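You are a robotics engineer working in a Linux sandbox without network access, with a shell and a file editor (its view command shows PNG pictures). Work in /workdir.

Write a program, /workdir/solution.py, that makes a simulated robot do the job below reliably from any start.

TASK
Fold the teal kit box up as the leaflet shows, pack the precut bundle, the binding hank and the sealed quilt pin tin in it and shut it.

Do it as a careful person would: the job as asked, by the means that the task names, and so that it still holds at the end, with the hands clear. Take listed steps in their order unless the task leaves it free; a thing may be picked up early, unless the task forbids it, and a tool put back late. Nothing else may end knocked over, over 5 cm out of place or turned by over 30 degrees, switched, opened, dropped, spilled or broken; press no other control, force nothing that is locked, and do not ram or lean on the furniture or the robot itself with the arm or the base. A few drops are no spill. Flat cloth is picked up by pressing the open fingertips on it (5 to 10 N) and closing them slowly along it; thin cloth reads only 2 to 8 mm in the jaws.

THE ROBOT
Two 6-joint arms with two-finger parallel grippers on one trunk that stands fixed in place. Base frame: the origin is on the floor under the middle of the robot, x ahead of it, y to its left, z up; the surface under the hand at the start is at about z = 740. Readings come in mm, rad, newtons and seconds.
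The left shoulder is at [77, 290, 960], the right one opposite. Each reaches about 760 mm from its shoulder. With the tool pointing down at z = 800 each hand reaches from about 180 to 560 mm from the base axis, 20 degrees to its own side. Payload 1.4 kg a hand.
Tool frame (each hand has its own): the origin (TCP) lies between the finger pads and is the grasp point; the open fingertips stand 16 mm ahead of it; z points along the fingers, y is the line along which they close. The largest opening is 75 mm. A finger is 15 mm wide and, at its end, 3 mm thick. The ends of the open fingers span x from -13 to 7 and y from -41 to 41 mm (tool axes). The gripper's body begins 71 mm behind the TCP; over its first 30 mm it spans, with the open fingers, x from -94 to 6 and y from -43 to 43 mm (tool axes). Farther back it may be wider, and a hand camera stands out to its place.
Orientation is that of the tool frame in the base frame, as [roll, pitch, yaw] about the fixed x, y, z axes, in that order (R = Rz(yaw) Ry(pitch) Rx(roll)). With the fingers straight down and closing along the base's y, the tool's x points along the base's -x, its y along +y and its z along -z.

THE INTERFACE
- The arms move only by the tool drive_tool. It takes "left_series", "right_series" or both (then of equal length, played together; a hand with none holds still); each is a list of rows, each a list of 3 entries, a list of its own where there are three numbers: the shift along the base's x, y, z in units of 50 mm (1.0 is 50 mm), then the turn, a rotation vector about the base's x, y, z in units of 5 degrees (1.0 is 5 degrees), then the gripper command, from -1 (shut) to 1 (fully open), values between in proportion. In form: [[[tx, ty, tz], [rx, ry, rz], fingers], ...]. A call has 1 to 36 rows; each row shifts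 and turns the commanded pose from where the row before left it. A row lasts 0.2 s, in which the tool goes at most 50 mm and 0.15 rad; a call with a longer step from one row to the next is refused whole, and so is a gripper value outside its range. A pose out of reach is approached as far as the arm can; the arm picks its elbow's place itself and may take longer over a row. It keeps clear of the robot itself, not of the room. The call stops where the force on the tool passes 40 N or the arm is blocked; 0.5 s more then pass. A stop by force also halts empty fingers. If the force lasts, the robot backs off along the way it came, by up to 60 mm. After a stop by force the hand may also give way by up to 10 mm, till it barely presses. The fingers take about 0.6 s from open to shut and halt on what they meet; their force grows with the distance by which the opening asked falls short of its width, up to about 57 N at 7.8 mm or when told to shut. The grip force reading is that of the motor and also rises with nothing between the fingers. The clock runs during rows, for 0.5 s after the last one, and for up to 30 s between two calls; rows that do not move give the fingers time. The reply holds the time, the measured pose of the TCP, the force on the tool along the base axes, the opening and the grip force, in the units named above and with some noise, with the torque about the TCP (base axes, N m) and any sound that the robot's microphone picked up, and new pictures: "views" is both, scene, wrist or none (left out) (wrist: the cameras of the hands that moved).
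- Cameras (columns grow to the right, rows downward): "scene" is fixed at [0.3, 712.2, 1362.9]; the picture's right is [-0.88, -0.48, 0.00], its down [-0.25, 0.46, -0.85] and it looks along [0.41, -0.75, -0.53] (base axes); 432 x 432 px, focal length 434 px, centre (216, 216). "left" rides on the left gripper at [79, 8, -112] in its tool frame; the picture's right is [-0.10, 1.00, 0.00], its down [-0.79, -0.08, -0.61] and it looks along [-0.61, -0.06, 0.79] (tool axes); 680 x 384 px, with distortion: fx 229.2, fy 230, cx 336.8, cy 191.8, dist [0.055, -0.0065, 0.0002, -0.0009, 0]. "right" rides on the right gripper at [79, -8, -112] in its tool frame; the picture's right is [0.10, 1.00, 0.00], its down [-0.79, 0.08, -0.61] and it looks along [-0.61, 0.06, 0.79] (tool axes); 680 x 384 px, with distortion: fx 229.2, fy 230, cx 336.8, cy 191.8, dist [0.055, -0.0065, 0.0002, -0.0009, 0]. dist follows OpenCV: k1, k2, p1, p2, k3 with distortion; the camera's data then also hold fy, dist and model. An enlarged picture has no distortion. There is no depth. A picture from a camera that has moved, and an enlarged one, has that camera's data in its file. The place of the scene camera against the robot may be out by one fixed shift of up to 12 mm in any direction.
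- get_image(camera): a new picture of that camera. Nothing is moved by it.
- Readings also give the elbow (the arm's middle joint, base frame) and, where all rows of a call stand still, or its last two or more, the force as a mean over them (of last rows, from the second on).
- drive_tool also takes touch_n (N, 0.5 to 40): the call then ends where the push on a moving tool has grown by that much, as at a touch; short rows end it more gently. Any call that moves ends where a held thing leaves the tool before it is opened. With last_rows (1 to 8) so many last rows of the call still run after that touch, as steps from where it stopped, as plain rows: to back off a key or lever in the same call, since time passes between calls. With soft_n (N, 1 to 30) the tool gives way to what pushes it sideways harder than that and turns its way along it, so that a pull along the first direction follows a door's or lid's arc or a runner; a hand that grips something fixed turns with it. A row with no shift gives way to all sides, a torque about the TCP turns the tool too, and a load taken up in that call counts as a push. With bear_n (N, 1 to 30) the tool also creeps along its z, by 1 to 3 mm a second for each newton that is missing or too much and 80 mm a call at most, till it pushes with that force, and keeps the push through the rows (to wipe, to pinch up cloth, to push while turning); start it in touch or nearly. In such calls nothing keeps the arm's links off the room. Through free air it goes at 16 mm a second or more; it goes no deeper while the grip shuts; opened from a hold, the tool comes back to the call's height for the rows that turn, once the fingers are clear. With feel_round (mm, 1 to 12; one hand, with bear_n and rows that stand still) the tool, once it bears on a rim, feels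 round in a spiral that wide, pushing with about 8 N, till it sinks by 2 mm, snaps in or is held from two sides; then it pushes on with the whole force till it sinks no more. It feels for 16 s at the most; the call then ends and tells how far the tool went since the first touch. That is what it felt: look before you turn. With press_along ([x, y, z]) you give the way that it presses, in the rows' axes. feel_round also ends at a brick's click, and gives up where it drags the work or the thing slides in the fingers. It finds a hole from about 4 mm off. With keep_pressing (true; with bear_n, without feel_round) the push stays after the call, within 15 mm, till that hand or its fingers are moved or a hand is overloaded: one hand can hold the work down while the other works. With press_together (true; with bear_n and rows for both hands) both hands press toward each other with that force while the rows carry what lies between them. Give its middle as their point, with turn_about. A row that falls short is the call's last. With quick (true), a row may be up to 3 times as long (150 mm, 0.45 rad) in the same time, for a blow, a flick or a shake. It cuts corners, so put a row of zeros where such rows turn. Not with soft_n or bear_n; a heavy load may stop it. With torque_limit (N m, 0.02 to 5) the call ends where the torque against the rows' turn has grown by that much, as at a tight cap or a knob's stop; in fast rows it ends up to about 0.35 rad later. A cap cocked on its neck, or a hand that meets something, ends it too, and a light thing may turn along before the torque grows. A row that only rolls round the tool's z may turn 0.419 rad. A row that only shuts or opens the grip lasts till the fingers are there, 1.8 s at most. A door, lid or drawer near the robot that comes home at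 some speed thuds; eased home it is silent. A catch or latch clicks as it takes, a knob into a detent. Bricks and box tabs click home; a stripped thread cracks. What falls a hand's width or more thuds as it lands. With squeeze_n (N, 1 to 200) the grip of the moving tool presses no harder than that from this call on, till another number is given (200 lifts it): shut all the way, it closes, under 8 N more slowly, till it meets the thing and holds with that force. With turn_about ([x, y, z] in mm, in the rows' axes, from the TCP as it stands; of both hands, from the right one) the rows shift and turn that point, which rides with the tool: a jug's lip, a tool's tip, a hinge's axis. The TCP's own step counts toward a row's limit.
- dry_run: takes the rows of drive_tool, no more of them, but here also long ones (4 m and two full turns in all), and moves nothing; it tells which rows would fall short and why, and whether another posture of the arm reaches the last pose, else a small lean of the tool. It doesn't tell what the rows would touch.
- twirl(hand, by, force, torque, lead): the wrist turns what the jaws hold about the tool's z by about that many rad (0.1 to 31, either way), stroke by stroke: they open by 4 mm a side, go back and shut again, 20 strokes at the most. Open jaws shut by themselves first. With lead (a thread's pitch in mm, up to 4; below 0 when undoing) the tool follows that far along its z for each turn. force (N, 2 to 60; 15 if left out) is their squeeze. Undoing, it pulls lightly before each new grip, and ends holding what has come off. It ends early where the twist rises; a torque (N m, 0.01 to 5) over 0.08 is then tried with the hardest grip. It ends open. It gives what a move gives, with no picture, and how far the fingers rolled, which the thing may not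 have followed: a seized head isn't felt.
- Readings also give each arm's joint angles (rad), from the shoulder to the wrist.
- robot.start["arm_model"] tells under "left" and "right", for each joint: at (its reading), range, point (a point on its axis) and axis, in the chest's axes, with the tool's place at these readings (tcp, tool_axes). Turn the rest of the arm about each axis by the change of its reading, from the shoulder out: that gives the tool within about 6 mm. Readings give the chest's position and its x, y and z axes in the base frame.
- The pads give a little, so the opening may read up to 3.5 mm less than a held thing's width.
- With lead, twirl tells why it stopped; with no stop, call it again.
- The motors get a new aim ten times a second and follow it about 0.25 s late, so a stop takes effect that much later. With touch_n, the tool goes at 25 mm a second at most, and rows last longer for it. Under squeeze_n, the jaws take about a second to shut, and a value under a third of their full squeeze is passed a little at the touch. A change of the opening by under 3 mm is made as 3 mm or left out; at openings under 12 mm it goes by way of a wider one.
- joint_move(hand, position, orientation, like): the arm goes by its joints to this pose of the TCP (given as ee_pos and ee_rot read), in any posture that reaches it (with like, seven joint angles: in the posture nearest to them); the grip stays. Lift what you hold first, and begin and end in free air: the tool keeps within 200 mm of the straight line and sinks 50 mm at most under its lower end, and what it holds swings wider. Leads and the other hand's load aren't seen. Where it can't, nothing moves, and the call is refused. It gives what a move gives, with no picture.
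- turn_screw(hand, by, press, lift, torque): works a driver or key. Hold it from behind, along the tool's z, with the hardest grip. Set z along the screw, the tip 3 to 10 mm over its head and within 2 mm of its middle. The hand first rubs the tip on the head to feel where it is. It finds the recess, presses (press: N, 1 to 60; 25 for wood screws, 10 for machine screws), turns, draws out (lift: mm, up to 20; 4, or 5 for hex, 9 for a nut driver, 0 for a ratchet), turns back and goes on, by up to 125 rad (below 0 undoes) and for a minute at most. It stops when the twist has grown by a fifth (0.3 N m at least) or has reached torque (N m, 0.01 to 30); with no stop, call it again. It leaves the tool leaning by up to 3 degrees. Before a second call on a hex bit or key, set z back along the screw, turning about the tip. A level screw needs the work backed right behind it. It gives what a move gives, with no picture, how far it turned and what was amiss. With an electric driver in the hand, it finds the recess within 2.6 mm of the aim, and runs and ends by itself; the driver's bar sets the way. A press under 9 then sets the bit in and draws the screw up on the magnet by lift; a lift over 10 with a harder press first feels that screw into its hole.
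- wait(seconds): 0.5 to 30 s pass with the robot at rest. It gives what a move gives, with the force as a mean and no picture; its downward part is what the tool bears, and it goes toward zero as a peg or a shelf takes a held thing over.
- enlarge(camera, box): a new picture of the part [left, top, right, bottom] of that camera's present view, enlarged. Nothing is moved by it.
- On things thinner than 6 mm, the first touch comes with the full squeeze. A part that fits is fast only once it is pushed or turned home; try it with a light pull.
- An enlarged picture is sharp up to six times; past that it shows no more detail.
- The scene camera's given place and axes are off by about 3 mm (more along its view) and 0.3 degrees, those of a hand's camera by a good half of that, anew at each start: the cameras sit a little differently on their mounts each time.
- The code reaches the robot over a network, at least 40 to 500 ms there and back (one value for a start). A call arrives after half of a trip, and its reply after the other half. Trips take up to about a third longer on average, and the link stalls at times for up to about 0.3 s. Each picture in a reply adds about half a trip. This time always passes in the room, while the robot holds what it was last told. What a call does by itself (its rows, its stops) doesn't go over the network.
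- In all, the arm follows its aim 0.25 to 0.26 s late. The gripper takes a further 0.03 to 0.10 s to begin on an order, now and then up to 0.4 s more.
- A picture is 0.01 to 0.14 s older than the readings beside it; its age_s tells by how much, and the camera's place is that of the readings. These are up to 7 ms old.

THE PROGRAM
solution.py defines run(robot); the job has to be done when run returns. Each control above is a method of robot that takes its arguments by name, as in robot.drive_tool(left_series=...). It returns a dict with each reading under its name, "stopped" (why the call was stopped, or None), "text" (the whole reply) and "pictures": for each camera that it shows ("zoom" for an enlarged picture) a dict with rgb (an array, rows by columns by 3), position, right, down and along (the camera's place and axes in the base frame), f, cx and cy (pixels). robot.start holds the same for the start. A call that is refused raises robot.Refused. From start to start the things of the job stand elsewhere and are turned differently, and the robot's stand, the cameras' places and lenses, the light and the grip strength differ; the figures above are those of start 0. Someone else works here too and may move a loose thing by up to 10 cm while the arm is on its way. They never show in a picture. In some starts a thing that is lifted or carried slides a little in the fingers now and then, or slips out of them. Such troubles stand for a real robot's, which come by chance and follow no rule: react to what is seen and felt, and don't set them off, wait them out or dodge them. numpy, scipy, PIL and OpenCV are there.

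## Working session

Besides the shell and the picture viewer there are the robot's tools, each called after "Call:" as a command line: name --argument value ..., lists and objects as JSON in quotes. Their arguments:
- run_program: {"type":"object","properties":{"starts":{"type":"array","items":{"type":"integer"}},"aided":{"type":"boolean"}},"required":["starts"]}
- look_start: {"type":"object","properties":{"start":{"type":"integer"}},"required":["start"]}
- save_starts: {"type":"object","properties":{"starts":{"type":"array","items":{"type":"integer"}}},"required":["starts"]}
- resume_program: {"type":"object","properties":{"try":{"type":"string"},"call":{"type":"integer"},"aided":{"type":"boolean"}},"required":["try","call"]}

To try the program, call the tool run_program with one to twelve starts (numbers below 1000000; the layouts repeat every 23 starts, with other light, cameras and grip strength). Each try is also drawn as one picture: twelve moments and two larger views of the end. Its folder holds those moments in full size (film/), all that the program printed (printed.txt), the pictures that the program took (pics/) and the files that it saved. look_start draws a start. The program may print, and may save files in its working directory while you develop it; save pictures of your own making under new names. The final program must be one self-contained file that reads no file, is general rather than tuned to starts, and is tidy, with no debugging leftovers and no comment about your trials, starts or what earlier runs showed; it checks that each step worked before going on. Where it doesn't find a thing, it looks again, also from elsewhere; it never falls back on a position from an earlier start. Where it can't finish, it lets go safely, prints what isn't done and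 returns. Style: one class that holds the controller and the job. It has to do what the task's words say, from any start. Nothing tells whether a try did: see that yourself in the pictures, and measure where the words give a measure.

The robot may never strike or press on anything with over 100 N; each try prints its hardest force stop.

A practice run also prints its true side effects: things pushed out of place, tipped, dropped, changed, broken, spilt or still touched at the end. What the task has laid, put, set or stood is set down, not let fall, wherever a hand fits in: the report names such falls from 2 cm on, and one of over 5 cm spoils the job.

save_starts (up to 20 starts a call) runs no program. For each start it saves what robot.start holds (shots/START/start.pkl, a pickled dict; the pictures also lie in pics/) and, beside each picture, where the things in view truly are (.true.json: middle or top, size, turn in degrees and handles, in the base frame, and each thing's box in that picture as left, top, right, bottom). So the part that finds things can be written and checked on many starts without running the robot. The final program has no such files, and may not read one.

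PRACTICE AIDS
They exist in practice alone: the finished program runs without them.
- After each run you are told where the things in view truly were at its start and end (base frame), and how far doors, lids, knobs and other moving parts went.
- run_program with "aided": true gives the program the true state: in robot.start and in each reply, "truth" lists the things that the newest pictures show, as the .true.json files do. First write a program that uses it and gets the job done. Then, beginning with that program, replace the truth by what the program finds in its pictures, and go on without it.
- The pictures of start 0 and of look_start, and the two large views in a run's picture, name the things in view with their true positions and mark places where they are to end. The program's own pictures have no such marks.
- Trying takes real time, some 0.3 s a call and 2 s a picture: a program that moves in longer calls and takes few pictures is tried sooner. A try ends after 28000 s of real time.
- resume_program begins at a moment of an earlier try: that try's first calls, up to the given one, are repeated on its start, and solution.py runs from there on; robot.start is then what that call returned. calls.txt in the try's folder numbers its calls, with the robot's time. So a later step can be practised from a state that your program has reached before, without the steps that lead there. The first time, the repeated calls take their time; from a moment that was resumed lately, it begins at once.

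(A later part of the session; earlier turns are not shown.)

```bash
cd /workdir && ls src && wc src/*.py && cat final.py mk.sh tmp/ed.py
```

```text
a_head.py
b_arm.py
c_see.py
c_tell.py
d_fold.py
d_shut.py
d_work.py
dev.py
e1.py
e2.py
e3.py
e4.py
e5.py
geo.py
lib0.py
lib1.py
model0.py
old
opt.py
   186   1208   8439 src/a_head.py
   406   2820  23173 src/b_arm.py
   363   2710  22673 src/c_see.py
    61    490   4043 src/c_tell.py
   337   2224  18971 src/d_fold.py
   150    955   8357 src/d_shut.py
   263   1562  13842 src/d_work.py
    85    475   6423 src/dev.py
     2      3     36 src/e1.py
     7     34    447 src/e2.py
     4      6     88 src/e3.py
     4      6     70 src/e4.py
    13     64    787 src/e5.py
   100    396   6010 src/geo.py
   105    424   6633 src/lib0.py
   145    565   9167 src/lib1.py
    35    116   2429 src/model0.py
    41    132   1959 src/opt.py
  2307  14190 133547 total
# builds the clean solution.py from src (or the file named as argument)
import glob,re,sys
src=''.join(open(f).read() for f in sorted(glob.glob('/workdir/src/[a-d]_*.py')))
out=[l for l in src.split('\n') if not re.match(r'\s*self\.(note|log|trace|begin)\(.*\)$',l)]
txt='\n'.join(out).rstrip('\n')+'\n\n\ndef run(robot):\n    KitBoxPacker(robot).work()\n'
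assert not re.search(r'self\.(note|log|trace|begin|show|zoom)\b',txt)
compile(txt,'solution.py','exec'); open(sys.argv[1] if sys.argv[1:] else '/workdir/solution.py','w').write(txt)
print(len(out),'lines; longest',max(map(len,out)),'; over 130:',sum(len(l)>130 for l in out))
#!/bin/bash
# mk.sh exp.py [statefile]
cd /workdir
{ cat src/[a-d]_*.py; if [ -n "$2" ]; then echo "STATE='$(cat $2)'"; else echo "STATE=None"; fi; cat src/dev.py $1; } > solution.py && python3 -m py_compile solution.py
def edit(p,*pairs):
    s=open(p).read()
    for a,b in pairs:
        assert s.count(a)==1,a
        s=s.replace(a,b)
    open(p,'w').write(s)
```

```bash
cd /workdir && cat -n src/a_head.py src/b_arm.py
```

```text
     1	"""Folds the teal kit box, packs the bundle, the hank and the tin in it and shuts it.
     2	
     3	Lengths are in mm and forces in N. The box frame lies on the table under the middle of the base panel,
     4	with x along the width of the box (to the right, seen from its front) and y toward the lid.
     5	"""
     6	from collections import Counter, namedtuple
     7	from contextlib import suppress
     8	from functools import partial
     9	
    10	import cv2
    11	import numpy as np
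    12	from scipy.ndimage import binary_fill_holes, minimum_filter1d
    13	from scipy.optimize import least_squares
    14	from scipy.spatial.transform import Rotation
    15	
    16	TABLE = 740.0
    17	UP = np.array([0.0, 0.0, 1.0])
    18	SIDE = {'left': 1, 'right': -1}
    19	OTHER = {'left': 'right', 'right': 'left'}
    20	TIP = np.array([0.0, 0.0, 16.0])
    21	DOWN = np.diag([-1.0, 1.0, -1.0])
    22	LIMITS = np.array([[-2.583, 3.019], [-1.535, 2.059], [0.65, 3.054], [-1.535, 1.535], [0.035, 3.106], [-2.059, 2.059]])
    23	JOINT_STIFFNESS = np.array([80, 80, 80, 10, 10, 10]) * 1000.0
    24	JOINT_LAG = np.array([0.009, 0.023, 0.015, 0.010, 0.015, 0.013])
    25	BACKLASH = np.array([0.003, 0.001, 0.0, 0.0, 0.002, 0.002])
    26	BIAS_DOUBT = np.repeat([0.06, 12, 0.012, 1.5, 0.003], [6, 3, 1, 3, 3])  # joint zeros, shift, scale, camera place and turn
    27	LEVER = np.array([450, 450, 350, 260, 200, 130])  # roughly how far a hand moves for a radian of each joint
    28	MOST_WIND = 0.155  # rad between a joint and its command; with more the arm counts as blocked
    29	MOST_TRIES = 6  # for each step of the job
    30	CREASE_STIFFNESS = 0.025  # N mm per degree and per mm of crease
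    31	ROCKING_POSE = np.array([99.0, -25, -61])  # poses of the box are x, y and degrees; this x counts from the table's edge
    32	WALL_POSE, SIDE_POSE, LID_POSE, TUCK_POSE = np.array([[456.0, -25, -32], [450, 0, -90], [428, 0, -90], [408, 10, -92]])
    33	HAND_ROOM = np.mgrid[360:481:20, -280:281:20].reshape(2, -1).T  # where the hands come down to the table beside the box
    34	MAP = np.stack(np.meshgrid(np.arange(0.0, 1000, 5), np.arange(-900.0, 900, 5), TABLE), -1)[:, :, 0]
    35	
    36	Aim = namedtuple('Aim', 'tip axes gap force')
    37	Panel = namedtuple('Panel', 'parent hinge axis outline')
    38	View = namedtuple('View', 'camera rgb teal hidden place axes focal centre')
    39	Edges = namedtuple('Edges', 'panel flat pixel normal width')
    40	Fit = namedtuple('Fit', 'box folds views spread found expected')
    41	Item = namedtuple('Item', 'length width band level colour place')
    42	
    43	# Size, the width of its paper band, the height at which its colour shows, that colour, and its place in the box.
    44	ITEMS = {
    45	    'precut bundle': Item(96, 55, 22, 17, lambda r, g, b: (r - np.maximum(g, b)) / (r + 14) / 0.3 - 0.3, (32, 5, 3)),
    46	    'binding hank': Item(82, 42, 12, 16, lambda r, g, b: (b - np.maximum(r, g)) / (b + 14) / 0.2 - 0.25, (-39, 5, 3)),
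    47	    'pin tin': Item(48, 48, 0, 15, lambda r, g, b: (np.minimum(r, g) - b) / (g + 14) / 0.16 - 0.4, (30, 12, 20))}
    48	
    49	
    50	class Setback(Exception):
    51	    """A step did not go as planned."""
    52	
    53	
    54	class Slip(Setback):
    55	    """A move ended early because something that was between the fingers has left them."""
    56	
    57	
    58	def vec(*values):
    59	    return np.array(values, float)
    60	
    61	
    62	def unit(v):
    63	    return np.asarray(v, float) / np.linalg.norm(v)
    64	
    65	
    66	def turn(axis, angle):
    67	    """Rotation matrices about x (0), y (1) or z (2); the angle may be an array."""
    68	    c, s = np.cos(angle), np.sin(angle)
    69	    i, j = (axis + 1) % 3, (axis + 2) % 3
    70	    out = np.zeros(np.shape(angle) + (3, 3))
    71	    out[..., axis, axis] = 1
    72	    out[..., i, i] = out[..., j, j] = c
    73	    out[..., j, i], out[..., i, j] = s, -s
    74	    return out
    75	
    76	
    77	def spin(rotation_vector):
    78	    return Rotation.from_rotvec(rotation_vector).as_matrix()
    79	
    80	
    81	def twist(axes, reference):
    82	    """The rotation vector that takes reference to axes."""
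    83	    return Rotation.from_matrix(axes @ np.swapaxes(reference, -1, -2)).as_rotvec()
    84	
    85	
    86	def wrap(degrees, period=360):
    87	    return (degrees + period / 2) % period - period / 2
    88	
    89	
    90	def pose_change(start, goal):
    91	    return vec(*(goal[:2] - start[:2]), wrap(goal[2] - start[2]))
    92	
    93	
    94	def leaning(heading, lean, roll=0):
    95	    """Tool axes: the fingers point toward heading, lean degrees off plumb; at roll 0 the camera trails."""
    96	    return turn(2, np.radians(heading)) @ turn(1, -np.radians(lean)) @ turn(2, np.radians(roll)) @ DOWN
    97	
    98	
    99	def sided(side, point, axes):
   100	    """A point and tool axes that are given for the left half of the box, mirrored for the right half."""
   101	    s = SIDE[side]
   102	    return vec(s, 1, 1) * point, np.diag([s, 1, 1]) @ axes @ np.diag([1, s, 1])
   103	
   104	
   105	def die_cut():
   106	    """The panels of the blank, each with its crease and its outline (anticlockwise) as it lies flat."""
   107	    def both(half):
   108	        return np.array(half + [(-x, y) for x, y in half[::-1]])
   109	
   110	    def flipped(outline, sx, sy=1):
   111	        return (np.array(outline) * (sx, sy))[::sx * sy]
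   112	
   113	    ear = [(95, 61.8), (145.3, 61.8), (149.3, 66.2), (149.3, 99), (124.3, 112.7), (95, 114.7)]
   114	    wing = [(87, 119.5), (97.5, 121.7), (107.5, 129), (120.5, 145), (135.7, 167.5), (135.7, 207), (87, 224)]
   115	    outer = [(98.2, -59), (104, -60.3), (156.4, -60.3), (156.4, 60.3), (104, 60.3), (98.2, 59)]
   116	    top = [(156.4, -56), (163.1, -56), (163.1, 56), (156.4, 56)]
   117	    inner = [(163.1, -56), (219, -53.3), (219, 53.3), (163.1, 56)]
   118	    panels = {
   119	        'base': Panel(None, (0, -116.5), (1, 0), both([(98.2, -59), (98.2, 59)])),
   120	        'front': Panel('base', (0, -59), (-1, 0),
   121	                       both([(4, -107.3), (8.6, -110.6), (10.5, -116.5), (95.5, -116.5), (95.5, -59)])),
   122	        'back': Panel('base', (0, 59), (1, 0), both([(95.3, 59), (95.3, 117.2)])),
   123	        'lid': Panel('back', (0, 117.2), (1, 0), both([(87.3, 117.2), (87.3, 231.7)])),
   124	        'tuck': Panel('lid', (0, 231.7), (1, 0),
   125	                      both([(82.5, 231.7), (82.5, 261), (80.8, 269.4), (76, 276.6), (69, 281.3), (60.5, 283)]))}
   126	    for side, sx in (('left', -1), ('right', 1)):
   127	        for name, parent, x, outline, sy in (
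   128	                ('front ear', 'front', 95, ear, -1), ('back ear', 'back', 95, ear, 1), ('wing', 'lid', 87, wing, 1),
   129	                ('outer', 'base', 98.2, outer, 1), ('top', f'{side} outer', 156.4, top, 1),
   130	                ('inner', f'{side} top', 163.1, inner, 1)):
   131	            panels[f'{side} {name}'] = Panel(parent, (sx * x, 0), (0, -sx), flipped(outline, sx, sy))
   132	    return panels
   133	
   134	
   135	def panel_at(points):
   136	    """The number of the panel at points of the flat blank, or -1."""
   137	    column, row = np.moveaxis(np.clip(points + 300.5, 0, 599).astype(int), -1, 0)
   138	    return LAYOUT[row, column]
   139	
   140	
   141	def layout():
   142	    image = np.full((600, 600), -1, np.int16)
   143	    for number, panel in enumerate(PANELS.values()):
   144	        cv2.fillPoly(image, [np.round(panel.outline + 300).astype(np.int32)], number)
   145	    return image
   146	
   147	
   148	def rim_points(step=5):
   149	    """Points along the outline of every panel: the panel's number, x, y, the outward normal and whether it is cut there."""
   150	    rows = []
   151	    for number, (name, panel) in enumerate(PANELS.items()):
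   152	        joined = [k for k, (other, it) in enumerate(PANELS.items()) if other == panel.parent or it.parent == name]
   153	        for a, b in zip(panel.outline, np.roll(panel.outline, -1, 0)):
   154	            count, outward = max(1, round(np.linalg.norm(b - a) / step)), unit(b - a)[::-1] * (1, -1)
   155	            for point in a + np.outer((np.arange(count) + 0.5) / count, b - a):
   156	                rows.append((number, *point, *outward, panel_at(point + 1.5 * outward) not in joined))
   157	    return np.array(rows)
   158	
   159	
   160	def project(view, points):
   161	    """Pixels and depths of points."""
   162	    local = (points - view.place) @ view.axes
   163	    return view.centre + view.focal * local[..., :2] / np.maximum(local[..., 2:], 1), local[..., 2]
   164	
   165	
   166	def sample(image, pixels, outside=0):
   167	    if not pixels.size:
   168	        return np.zeros(pixels.shape[:-1] + image.shape[2:])
   169	    grid = np.clip(pixels, -9, 9000).astype(np.float32).reshape(len(pixels), -1, 2)
   170	    return cv2.remap(image, grid, None, cv2.INTER_LINEAR, borderValue=outside).reshape(pixels.shape[:-1] + image.shape[2:])
   171	
   172	
   173	def vividness(red, green, blue):
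   174	    """How strong a colour is, unless it is the teal of the card."""
   175	    teal = (np.minimum(green, blue) > 1.25 * red + 4) & (blue < 1.35 * green)
   176	    return np.ptp([red, green, blue], axis=0) / (np.max([red, green, blue], 0) + 14) * ~teal
   177	
   178	
   179	def nudged(view, change):
   180	    """A view whose camera is shifted and then turned about its own place."""
   181	    return view._replace(place=view.place + change[:3], axes=spin(change[3:]) @ view.axes)
   182	
   183	
   184	PANELS = die_cut()
   185	LAYOUT = layout()
   186	RIM = rim_points()
   187	
   188	
   189	class KitBoxPacker:
   190	    def __init__(self, robot):
   191	        self.robot = robot
   192	        self.reading = robot.start
   193	        self.lead = {hand: np.zeros(6) for hand in SIDE}
   194	        self.command = {hand: self.joints(hand) for hand in SIDE}
   195	        self.target = {hand: self.joints(hand) for hand in SIDE}
   196	        self.gap = {hand: self.reading[hand + '_gripper_width'] for hand in SIDE}
   197	        self.force = {hand: np.zeros(3) for hand in SIDE}
   198	        self.lag = {hand: np.array([-JOINT_LAG, JOINT_LAG]) for hand in SIDE}
   199	        self.bias = {hand: np.zeros(len(BIAS_DOUBT)) for hand in SIDE}
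   200	        self.mounts = {hand: self.mount(hand) for hand in SIDE}
   201	        self.adrift, self.gripping = set(), set()
   202	        self.clicks = 0
   203	        self.box = None
   204	        self.table_edge = None
   205	        self.clutter = np.full(MAP.shape[:2], 999, np.float32)
   206	        self.holder = None
   207	        self.items, self.packed = {}, []
   208	        self.tries, self.attempt = Counter(), 1
   209	        self.fold = dict.fromkeys(PANELS, 0.0)
   210	        self.locked = set()
   211	        self.random = np.random.default_rng(0)
   212	
   213	    # ---------------------------------------------------------------- kinematics
   214	
   215	    @staticmethod
   216	    def chain(hand, q):
   217	        """Joint places, joint axes, TCP and tool axes of the nominal arm; q may be a stack."""
   218	        s = SIDE[hand]
   219	        q = np.moveaxis(np.asarray(q), -1, 0)
   220	        frame = turn(2, -s * q[0])
   221	        place = vec(60, 300 * s, 960) + 0 * frame[..., 0]
   222	        places, axes = [place], [-s * frame[..., 2]]
   223	        for link, axis, sign, angle in (((20, 0, 0), 1, 1, q[1] - np.pi / 2), ((264, 0, 0), 1, 1, q[2] - np.pi / 2),
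   224	                                        ((60, 0, -245), 1, 1, q[3]), ((0, 0, -74), 0, s, q[4] - np.pi / 2),
   225	                                        ((0, 0, 0), 2, s, q[5])):
   226	            place = place + frame @ link
   227	            places.append(place)
   228	            axes.append(sign * frame[..., axis])
   229	            frame = frame @ turn(axis, sign * angle)
   230	        return np.stack(places, -2), np.stack(axes, -2), place + frame @ (-44.1, 0, -166.3), frame @ DOWN
   231	
   232	    def forward(self, hand, q, bias=None):
   233	        """Where the fingertips truly are at these joint readings, and the tool axes."""
   234	        bias = self.bias[hand] if bias is None else bias
   235	        _, _, tcp, axes = self.chain(hand, q + bias[:6])
   236	        return tcp + bias[6:9] + bias[9] * (tcp - (400, 0, 800)) + axes @ TIP, axes
   237	
   238	    def inverse(self, hand, tip, axes):
   239	        """The joint readings for a fingertip pose, or None where the arm does not reach it."""
   240	        s, bias = SIDE[hand], self.bias[hand]
   241	        tcp = tip - axes @ TIP - bias[6:9]
   242	        wrist = tcp - bias[9] * (tcp - (400, 0, 800)) - axes @ (44.1, 0, 166.3) - (60, 300 * s, 960)
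   243	        heading = np.arctan2(wrist[1], wrist[0])
   244	        m = turn(2, -heading) @ axes @ DOWN
   245	        pitch = np.arctan2(m[0, 2], m[2, 2])
   246	        out, up = np.hypot(*wrist[:2]) - 20 + 74 * np.sin(pitch), wrist[2] + 74 * np.cos(pitch)
   247	        upper, fore = 264, np.hypot(60, 245)
   248	        bend = (out ** 2 + up ** 2 - upper ** 2 - fore ** 2) / (2 * upper * fore)
   249	        if abs(bend) > 0.995:
   250	            return None
   251	        bend = np.arccos(bend)
   252	        shoulder = np.pi / 2 - np.arctan2(up, out) - np.arctan2(fore * np.sin(bend), upper + fore * np.cos(bend))
   253	        elbow = np.pi / 2 + bend - np.arctan2(245, 60)
   254	        q = vec(-s * heading, shoulder, elbow, pitch - shoulder - elbow + np.pi,
   255	                np.pi / 2 - s * np.arcsin(np.clip(m[1, 2], -1, 1)), s * np.arctan2(m[1, 0], m[1, 1])) - bias[:6]
   256	        return q if self.joint_room(q) > 0.03 else None
   257	
   258	    @staticmethod
   259	    def joint_room(q):
   260	        return -1 if q is None else min((q - LIMITS[:, 0]).min(), (LIMITS[:, 1] - q).min())
   261	
   262	    def reach(self, hand, aim):
   263	        """The joint readings for an aim; the tool is pitched by a few degrees where that brings it within reach."""
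   264	        for pitch in sorted(range(-8, 9), key=abs):
   265	            q = self.inverse(hand, aim.tip, spin(self.natural(hand, aim.tip, 0)[:, 1] * np.radians(pitch)) @ aim.axes)
   266	            if q is not None:
   267	                return q
   268	        raise Setback(f'the {hand} hand does not reach {aim.tip.round()}')
   269	
   270	    def jacobian(self, hand, q):
   271	        places, axes, tcp, tool = self.chain(hand, q + self.bias[hand][:6])
   272	        return np.cross(axes, tcp + tool @ TIP - places)
   273	
   274	    def compliance(self, hand):
   275	        """How far the fingertips give way, in mm per N."""
   276	        jacobian = self.jacobian(hand, self.target[hand])
   277	        return jacobian.T @ (jacobian / JOINT_STIFFNESS[:, None])
   278	
   279	    def joints(self, hand):
< truncated lines 280-367 >
...(hand)
   368	        if pressing:
   369	            self.move(**pressing)
   370	
   371	    def move(self, speed=80, free=False, **ways):
   372	        """Straight moves through the aims given for either hand or both; other arguments go to drive_tool."""
   373	        options = {key: ways.pop(key) for key in list(ways) if key not in SIDE}
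   374	        ways = {hand: [self.aimed(hand)] + (way if isinstance(way, list) else [way]) for hand, way in ways.items()}
   375	        paths = {hand: [] for hand in ways}
   376	        for k in range(len(next(iter(ways.values()))) - 1):
   377	            legs = {hand: (way[k], way[k + 1], twist(way[k + 1].axes, way[k].axes)) for hand, way in ways.items()}
   378	            count = 1 + int(max(max(np.linalg.norm(b.tip - a.tip) / (0.2 * speed), np.linalg.norm(swing) / 0.1,
   379	                                    np.linalg.norm(b.force - a.force) / 4, abs(b.gap - a.gap) / 8) for a, b, swing in legs.values()))
   380	            for hand, (a, b, swing) in legs.items():
   381	                for t in np.arange(1, count + 1) / count:
   382	                    q = self.reach(hand, a._replace(tip=a.tip + t * (b.tip - a.tip), axes=spin(t * swing) @ a.axes))
   383	                    paths[hand].append((q, a.gap + t * (b.gap - a.gap), a.force + t * (b.force - a.force)))
   384	        self.play(paths, free, **options)
   385	
   386	    def grip(self, hand, gap, squeeze=20):
   387	        """Opens or shuts the fingers on the spot and gives the opening that they come to."""
   388	        row = [[0, 0, 0], [0, 0, 0], gap / 37.5 - 1]
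   389	        self.gap[hand] = gap
   390	        (self.gripping.discard if gap else self.gripping.add)(hand)
   391	        return self.call('drive_tool', **{f'{hand}_series': [row, row]}, squeeze_n=squeeze)[hand + '_gripper_width']
   392	
   393	    def pinch(self, hand, what, squeeze, most=5.0):
   394	        """Shuts the fingers on a single layer of card."""
   395	        if not 1 < self.grip(hand, 0.0, squeeze) < most:
   396	            raise Setback(f'the {what} is not between the fingers')
   397	
   398	    def settle(self, hand, within=1.2):
   399	        """Takes out what is left of the lag of a hand that is in free air."""
   400	        for _ in range(2):
   401	            if np.linalg.norm(self.tip(hand) - self.aimed(hand).tip) > within:
   402	                self.move(free=True, **{hand: self.aimed(hand)})
   403	
   404	    def push_along(self, hand, stations, most=6.0, speed=60, within=2.5):
   405	        """Follows aims that each carry an expected force, and adds to it where the hand falls behind."""
   406	        extra, offset = 0.0, np.zeros(3)
   407	        for aim in stations + stations[-1:] * 3:
   408	            way = unit(aim.force)
   409	            with suppress(Slip):
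   410	                self.move(speed, **{hand: aim._replace(tip=aim.tip + offset, force=aim.force + extra * way)})
   411	            error, give = aim.tip - self.tip(hand), self.compliance(hand) @ way
   412	            self.trace(hand, aim, extra, offset)
   413	            if aim is stations[-1] and abs(error @ way) < within:
   414	                break
   415	            if np.linalg.norm(error) > 30:
   416	                raise Setback('the card does not give way')
   417	            more = error @ way / (way @ give)
   418	            extra = np.clip(extra + 0.8 * more, -0.9 * np.linalg.norm(aim.force), most)
   419	            offset = np.clip(offset + 0.6 * (error - more * give), -10, 10)
   420	
   421	    # ---------------------------------------------------------------- the box and the room
   422	
   423	    def box_frame(self, box=None):
   424	        x, y, yaw = self.box if box is None else box
   425	        return vec(x, y, TABLE), turn(2, np.radians(yaw))
   426	
   427	    def panel_frames(self, folds=None):
   428	        """For each panel the rotation and shift that take its flat outline to its place in the box frame."""
   429	        angles, frames = self.fold | (folds or {}), {}
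   430	        swings = spin(np.radians([(panel.axis[0] * angles[name], panel.axis[1] * angles[name], 0) for name, panel in PANELS.items()]))
   431	        for (name, panel), swing in zip(PANELS.items(), swings):
   432	            hinge = vec(*panel.hinge, 1.5)
   433	            axes, shift = frames.get(panel.parent, (np.eye(3), 0))
   434	            frames[name] = axes @ swing, axes @ (hinge - swing @ hinge) + shift
   435	        return frames
   436	
   437	    def on_panel(self, name, point, folds=None):
   438	        """A point of the flat blank, and the inner face's normal there, in the box frame."""
   439	        axes, shift = self.panel_frames(folds)[name]
   440	        return axes @ point + shift, axes[:, 2]
   441	
   442	    def aim(self, point, axes, gap=0.0, force=(0, 0, 0)):
   443	        """An aim given in the box frame."""
   444	        origin, frame = self.box_frame()
   445	        return Aim(origin + frame @ point, frame @ axes, gap, frame @ np.array(force, float))
   446	
   447	    def in_box(self, point):
   448	        origin, frame = self.box_frame()
   449	        return (point - origin) @ frame
   450	
   451	    def spheres(self, hand, q, gap):
   452	        """Spheres that cover a hand and its arm, for a stack of joint readings: centres and radii."""
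   453	        cover = [(x, y, -91, 22) for x in (-82, -48, -15) for y in (-25, 0, 25)]
   454	        cover += [(-44, 0, -125, 32), (-44, 0, -160, 32), (-44, 0, -195, 34), (79, 0, -128, 23)]
   455	        cover += [(x, 0, -135, 14) for x in (0, 25, 50)]
   456	        for x, z, radius in ((0, -4, 5), (-4, -15, 9), (-2, -30, 8), (-20, -28, 8), (-2, -46, 10), (-22, -46, 12),
   457	                             (-42, -46, 8), (-3, -63, 12), (-30, -64, 12), (-58, -62, 10), (-78, -66, 8), (-96, -70, 8)):
   458	            cover += [(x, s * (gap / 2 + radius / 2), z, radius) for s in (1, -1)]
   459	        cover = np.array(cover, float)
   460	        tip, axes = self.forward(hand, q)
   461	        places, joint_axes = self.chain(hand, q + self.bias[hand][:6])[:2]
   462	        motor = places[:, 4] + 68 * SIDE[hand] * joint_axes[:, 4]
   463	        forearm = places[:, 3] - places[:, 2]
   464	        elbow = places[:, 2] + 0.05 * forearm - 0.2 * np.cross(joint_axes[:, 2], forearm)
   465	        along = np.linspace(0, 1, 7)[:, None]
   466	        links = [a[:, None] * (1 - part) + b[:, None] * part for a, b, part in (
   467	            (places[:, 1], places[:, 2], along), (elbow, places[:, 3], along),
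   468	            (places[:, 3], places[:, 4], along[::3]), (places[:, 3], motor, along[2::2]))]
   469	        return (np.concatenate([tip[:, None] + cover[:, :3] @ np.swapaxes(axes, 1, 2)] + links, 1),
   470	                np.r_[cover[:, 3], np.repeat([44, 38, 35, 40], [7, 7, 3, 3])])
   471	
   472	    def room_at(self, points):
   473	        """How far points are, seen from above, from the things on the table that are no part of the job."""
   474	        return sample(self.clutter, (points[..., :2] - MAP[0, 0, :2]) / 5, 999)
   475	
   476	    def clearances(self, hand, q, gap):
   477	        """For a stack of joint readings, each sphere's room to the box, to the furniture and to the other arm."""
   478	        centres, radii = self.spheres(hand, q, gap)
   479	        x, y, z = np.moveaxis(centres, -1, 0)
   480	        stand = np.maximum((self.table_edge or 225) + 465 - x, z - 1100)
   481	        pole = np.hypot(x, y) - 90
   482	        platform = np.maximum(x - 190, z - 880)
   483	        clutter = np.maximum(self.room_at(centres), z - TABLE - 100)
   484	        furniture = np.minimum.reduce([z - TABLE - 18, stand, pole, clutter, np.where(radii == 44, 99, platform)])
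   485	        card = np.full(x.shape, 200.0)
   486	        if self.box is not None:
   487	            local = self.in_box(centres)
   488	            for name, (axes, shift) in self.panel_frames().items():
   489	                outline = PANELS[name].outline
   490	                flat = (local - shift) @ axes
   491	                beyond = np.maximum(np.maximum(vec(*outline.min(0), 0) - flat, flat - vec(*outline.max(0), 3)), 0)
   492	                card = np.minimum(card, np.linalg.norm(beyond, axis=-1))
   493	        other, sizes = self.spheres(OTHER[hand], self.target[OTHER[hand]][None], self.gap[OTHER[hand]])
   494	        squares = (centres ** 2).sum(-1)[..., None] + (other[0] ** 2).sum(-1) - 2 * centres @ other[0].T
   495	        arm = (np.sqrt(np.maximum(squares, 0)) - sizes).min(-1) - 22
   496	        return np.stack([card, furniture, arm], 1) - radii
   497	
   498	    def way_out(self, hand, q, gap):
   499	        """Small steps that lead from a posture into free air."""
   500	        steps = [q]
   501	        while len(steps) < 30 and (self.clearances(hand, steps[-1][None], gap).min(2) < (34, 24, 24)).any():
   502	            tries = steps[-1:]
   503	            for size in (1, 0.3):
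   504	                tries = tries[0] - steps[-1] + size * 5 * self.random.normal(size=(70, 6)) / LEVER
   505	                tries = steps[-1] + tries * 12 / np.linalg.norm(tries * LEVER, axis=1)[:, None]
   506	                tries = np.clip(tries, LIMITS[:, 0] + 0.04, LIMITS[:, 1] - 0.04)
   507	                tries = tries[np.argsort(np.exp(-self.clearances(hand, tries, gap) / 7).sum((1, 2)))]
   508	            steps.append(tries[0])
   509	        return steps
   510	
   511	    def route(self, hand, goal, gap):
   512	        """A short joint path to the goal that keeps clear of everything."""
   513	        def sampled(corners, step):
   514	            return np.concatenate([np.linspace(a, b, 2 + int(np.linalg.norm((b - a) * LEVER) / step))[1:]
   515	                                   for a, b in zip(corners, corners[1:])])
   516	
   517	        def is_clear(*corners):
   518	            ends = [(q, self.clearances(hand, q[None], gap).min(2) - 1) for q in (corners[0], corners[-1])]
   519	            for step in (70, 14):
   520	                q = sampled(corners, step)
   521	                needs = [room + 0.15 * np.linalg.norm((q - end) * LEVER, axis=1)[:, None] for end, room in ends]
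   522	                if (self.clearances(hand, q, gap).min(2) < np.minimum(np.minimum(*needs), (24, 14, 14))).any():
   523	                    return False
   524	            return True
   525	
   526	        def paced(*corners):
   527	            q = sampled(corners, 6)
   528	            room = minimum_filter1d(self.clearances(hand, q, gap)[:, 0].min(1), 15)
   529	            rows = np.cumsum(np.linalg.norm(np.diff(q, axis=0, prepend=[corners[0]]) * LEVER, axis=1) / np.clip(0.6 * room, 11, 42))
   530	            return q[np.searchsorted(rows, np.linspace(0, rows[-1], 2 + int(rows[-1]))[1:])]
   531	
   532	        if is_clear(self.target[hand], goal):
   533	            return paced(self.target[hand], goal)
   534	        out, back = self.way_out(hand, self.target[hand], gap), self.way_out(hand, goal, gap)[::-1]
   535	        places = self.random.uniform((240, -50, 830), (520, 400, 1040), (200, 3)) * (1, SIDE[hand], 1)
   536	        stops = [self.inverse(hand, place, self.natural(hand, place, *self.random.uniform((0, -90), (55, 90)))) for place in places]
   537	        stops = [q for q in stops if q is not None]
   538	        detours = [[]] + [[q] for q in stops] + [[a, b] for a in stops[:25] for b in stops[25:50]]
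   539	        detours.sort(key=lambda via: np.linalg.norm(np.diff([out[-1], *via, back[0]], axis=0) * LEVER, axis=1).sum())
   540	        for via in detours:
   541	            if is_clear(out[-1], *via, back[0]):
   542	                return paced(*out, *via, *back)
   543	        raise Setback(f'no clear way for the {hand} hand')
   544	
   545	    def travel(self, hand, aim):
   546	        """Goes to an aim in free air round whatever is in the way."""
   547	        goal, other = self.reach(hand, aim), OTHER[hand]
   548	        if self.clearances(hand, goal[None], aim.gap)[0, 2].min() < 0 and not (self.force[other].any() or other in self.gripping):
   549	            self.park(other)
   550	        path = self.route(hand, goal, max(aim.gap, self.reading[hand + '_gripper_width']))
   551	        self.play({hand: [(q, aim.gap, np.zeros(3)) for q in [*path, path[-1], path[-1]]]}, free=True)
   552	        if (np.abs(self.command[hand] - self.joints(hand)) > JOINT_LAG + 0.015).any() or hand in self.adrift:
   553	            self.log('resync', hand, (self.command[hand] - self.joints(hand)) * 1000)
   554	            self.resume_exactly(hand)
   555	            self.log('      ', hand, (self.command[hand] - self.joints(hand)) * 1000)
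   556	
   557	    def resume_exactly(self, hand):
   558	        """Rows are relative, so stops leave the robot's own command a little off; this sets it anew, in free air."""
   559	        _, _, tcp, axes = self.chain(hand, self.command[hand])
   560	        with suppress(Setback):
   561	            self.call('joint_move', hand=hand, position=tcp.tolist(), like=np.insert(self.command[hand], 2, 0).tolist(),
   562	                      orientation=Rotation.from_matrix(axes).as_euler('xyz').tolist())
   563	            self.adrift.discard(hand)
   564	
   565	    @staticmethod
   566	    def natural(hand, point, lean, roll=0):
   567	        """Tool axes that point away from the hand's own shoulder."""
   568	        return leaning(np.degrees(np.arctan2(point[1] - 300 * SIDE[hand], point[0] - 60)), lean, roll)
   569	
   570	    def steep(self, hand, point, least=0, roll=0):
   571	        """Tool axes that are about as upright as the reach allows."""
   572	        far = np.hypot(point[0] - 60, point[1] - 300 * SIDE[hand])
   573	        return self.natural(hand, point, max(least, np.interp(far, (330, 480, 600, 700), (0, 16, 38, 60))), roll)
   574	
   575	    def park(self, hand):
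   576	        """Takes a hand to its own side, from where its camera overlooks the table."""
   577	        self.travel(hand, Aim(vec(330, 300 * SIDE[hand], 920), leaning(-50 * SIDE[hand], 0), 0.0, np.zeros(3)))
   578	
   579	    def approach(self, hand, aim, way=25.0):
   580	        """Comes to an aim in free air along the fingers."""
   581	        aim = aim._replace(force=np.zeros(3))
   582	        self.travel(hand, aim._replace(tip=aim.tip - way * aim.axes[:, 2]))
   583	        self.move(50, free=True, **{hand: aim})
   584	        self.settle(hand)
   585	
   586	    def back_out(self, hand, way=35.0):
   587	        """Lets the force go and draws back along the fingers."""
   588	        self.move(**{hand: [self.slack(hand), self.slack(hand, -way * self.aimed(hand).axes[:, 2])]})
   589	
   590	    def withdraw(self, hand, shift):
   591	        """Lets the force go and moves off by a shift in the box frame."""
   592	        self.move(**{hand: [self.slack(hand), self.slack(hand, self.box_frame()[1] @ shift)]})
```

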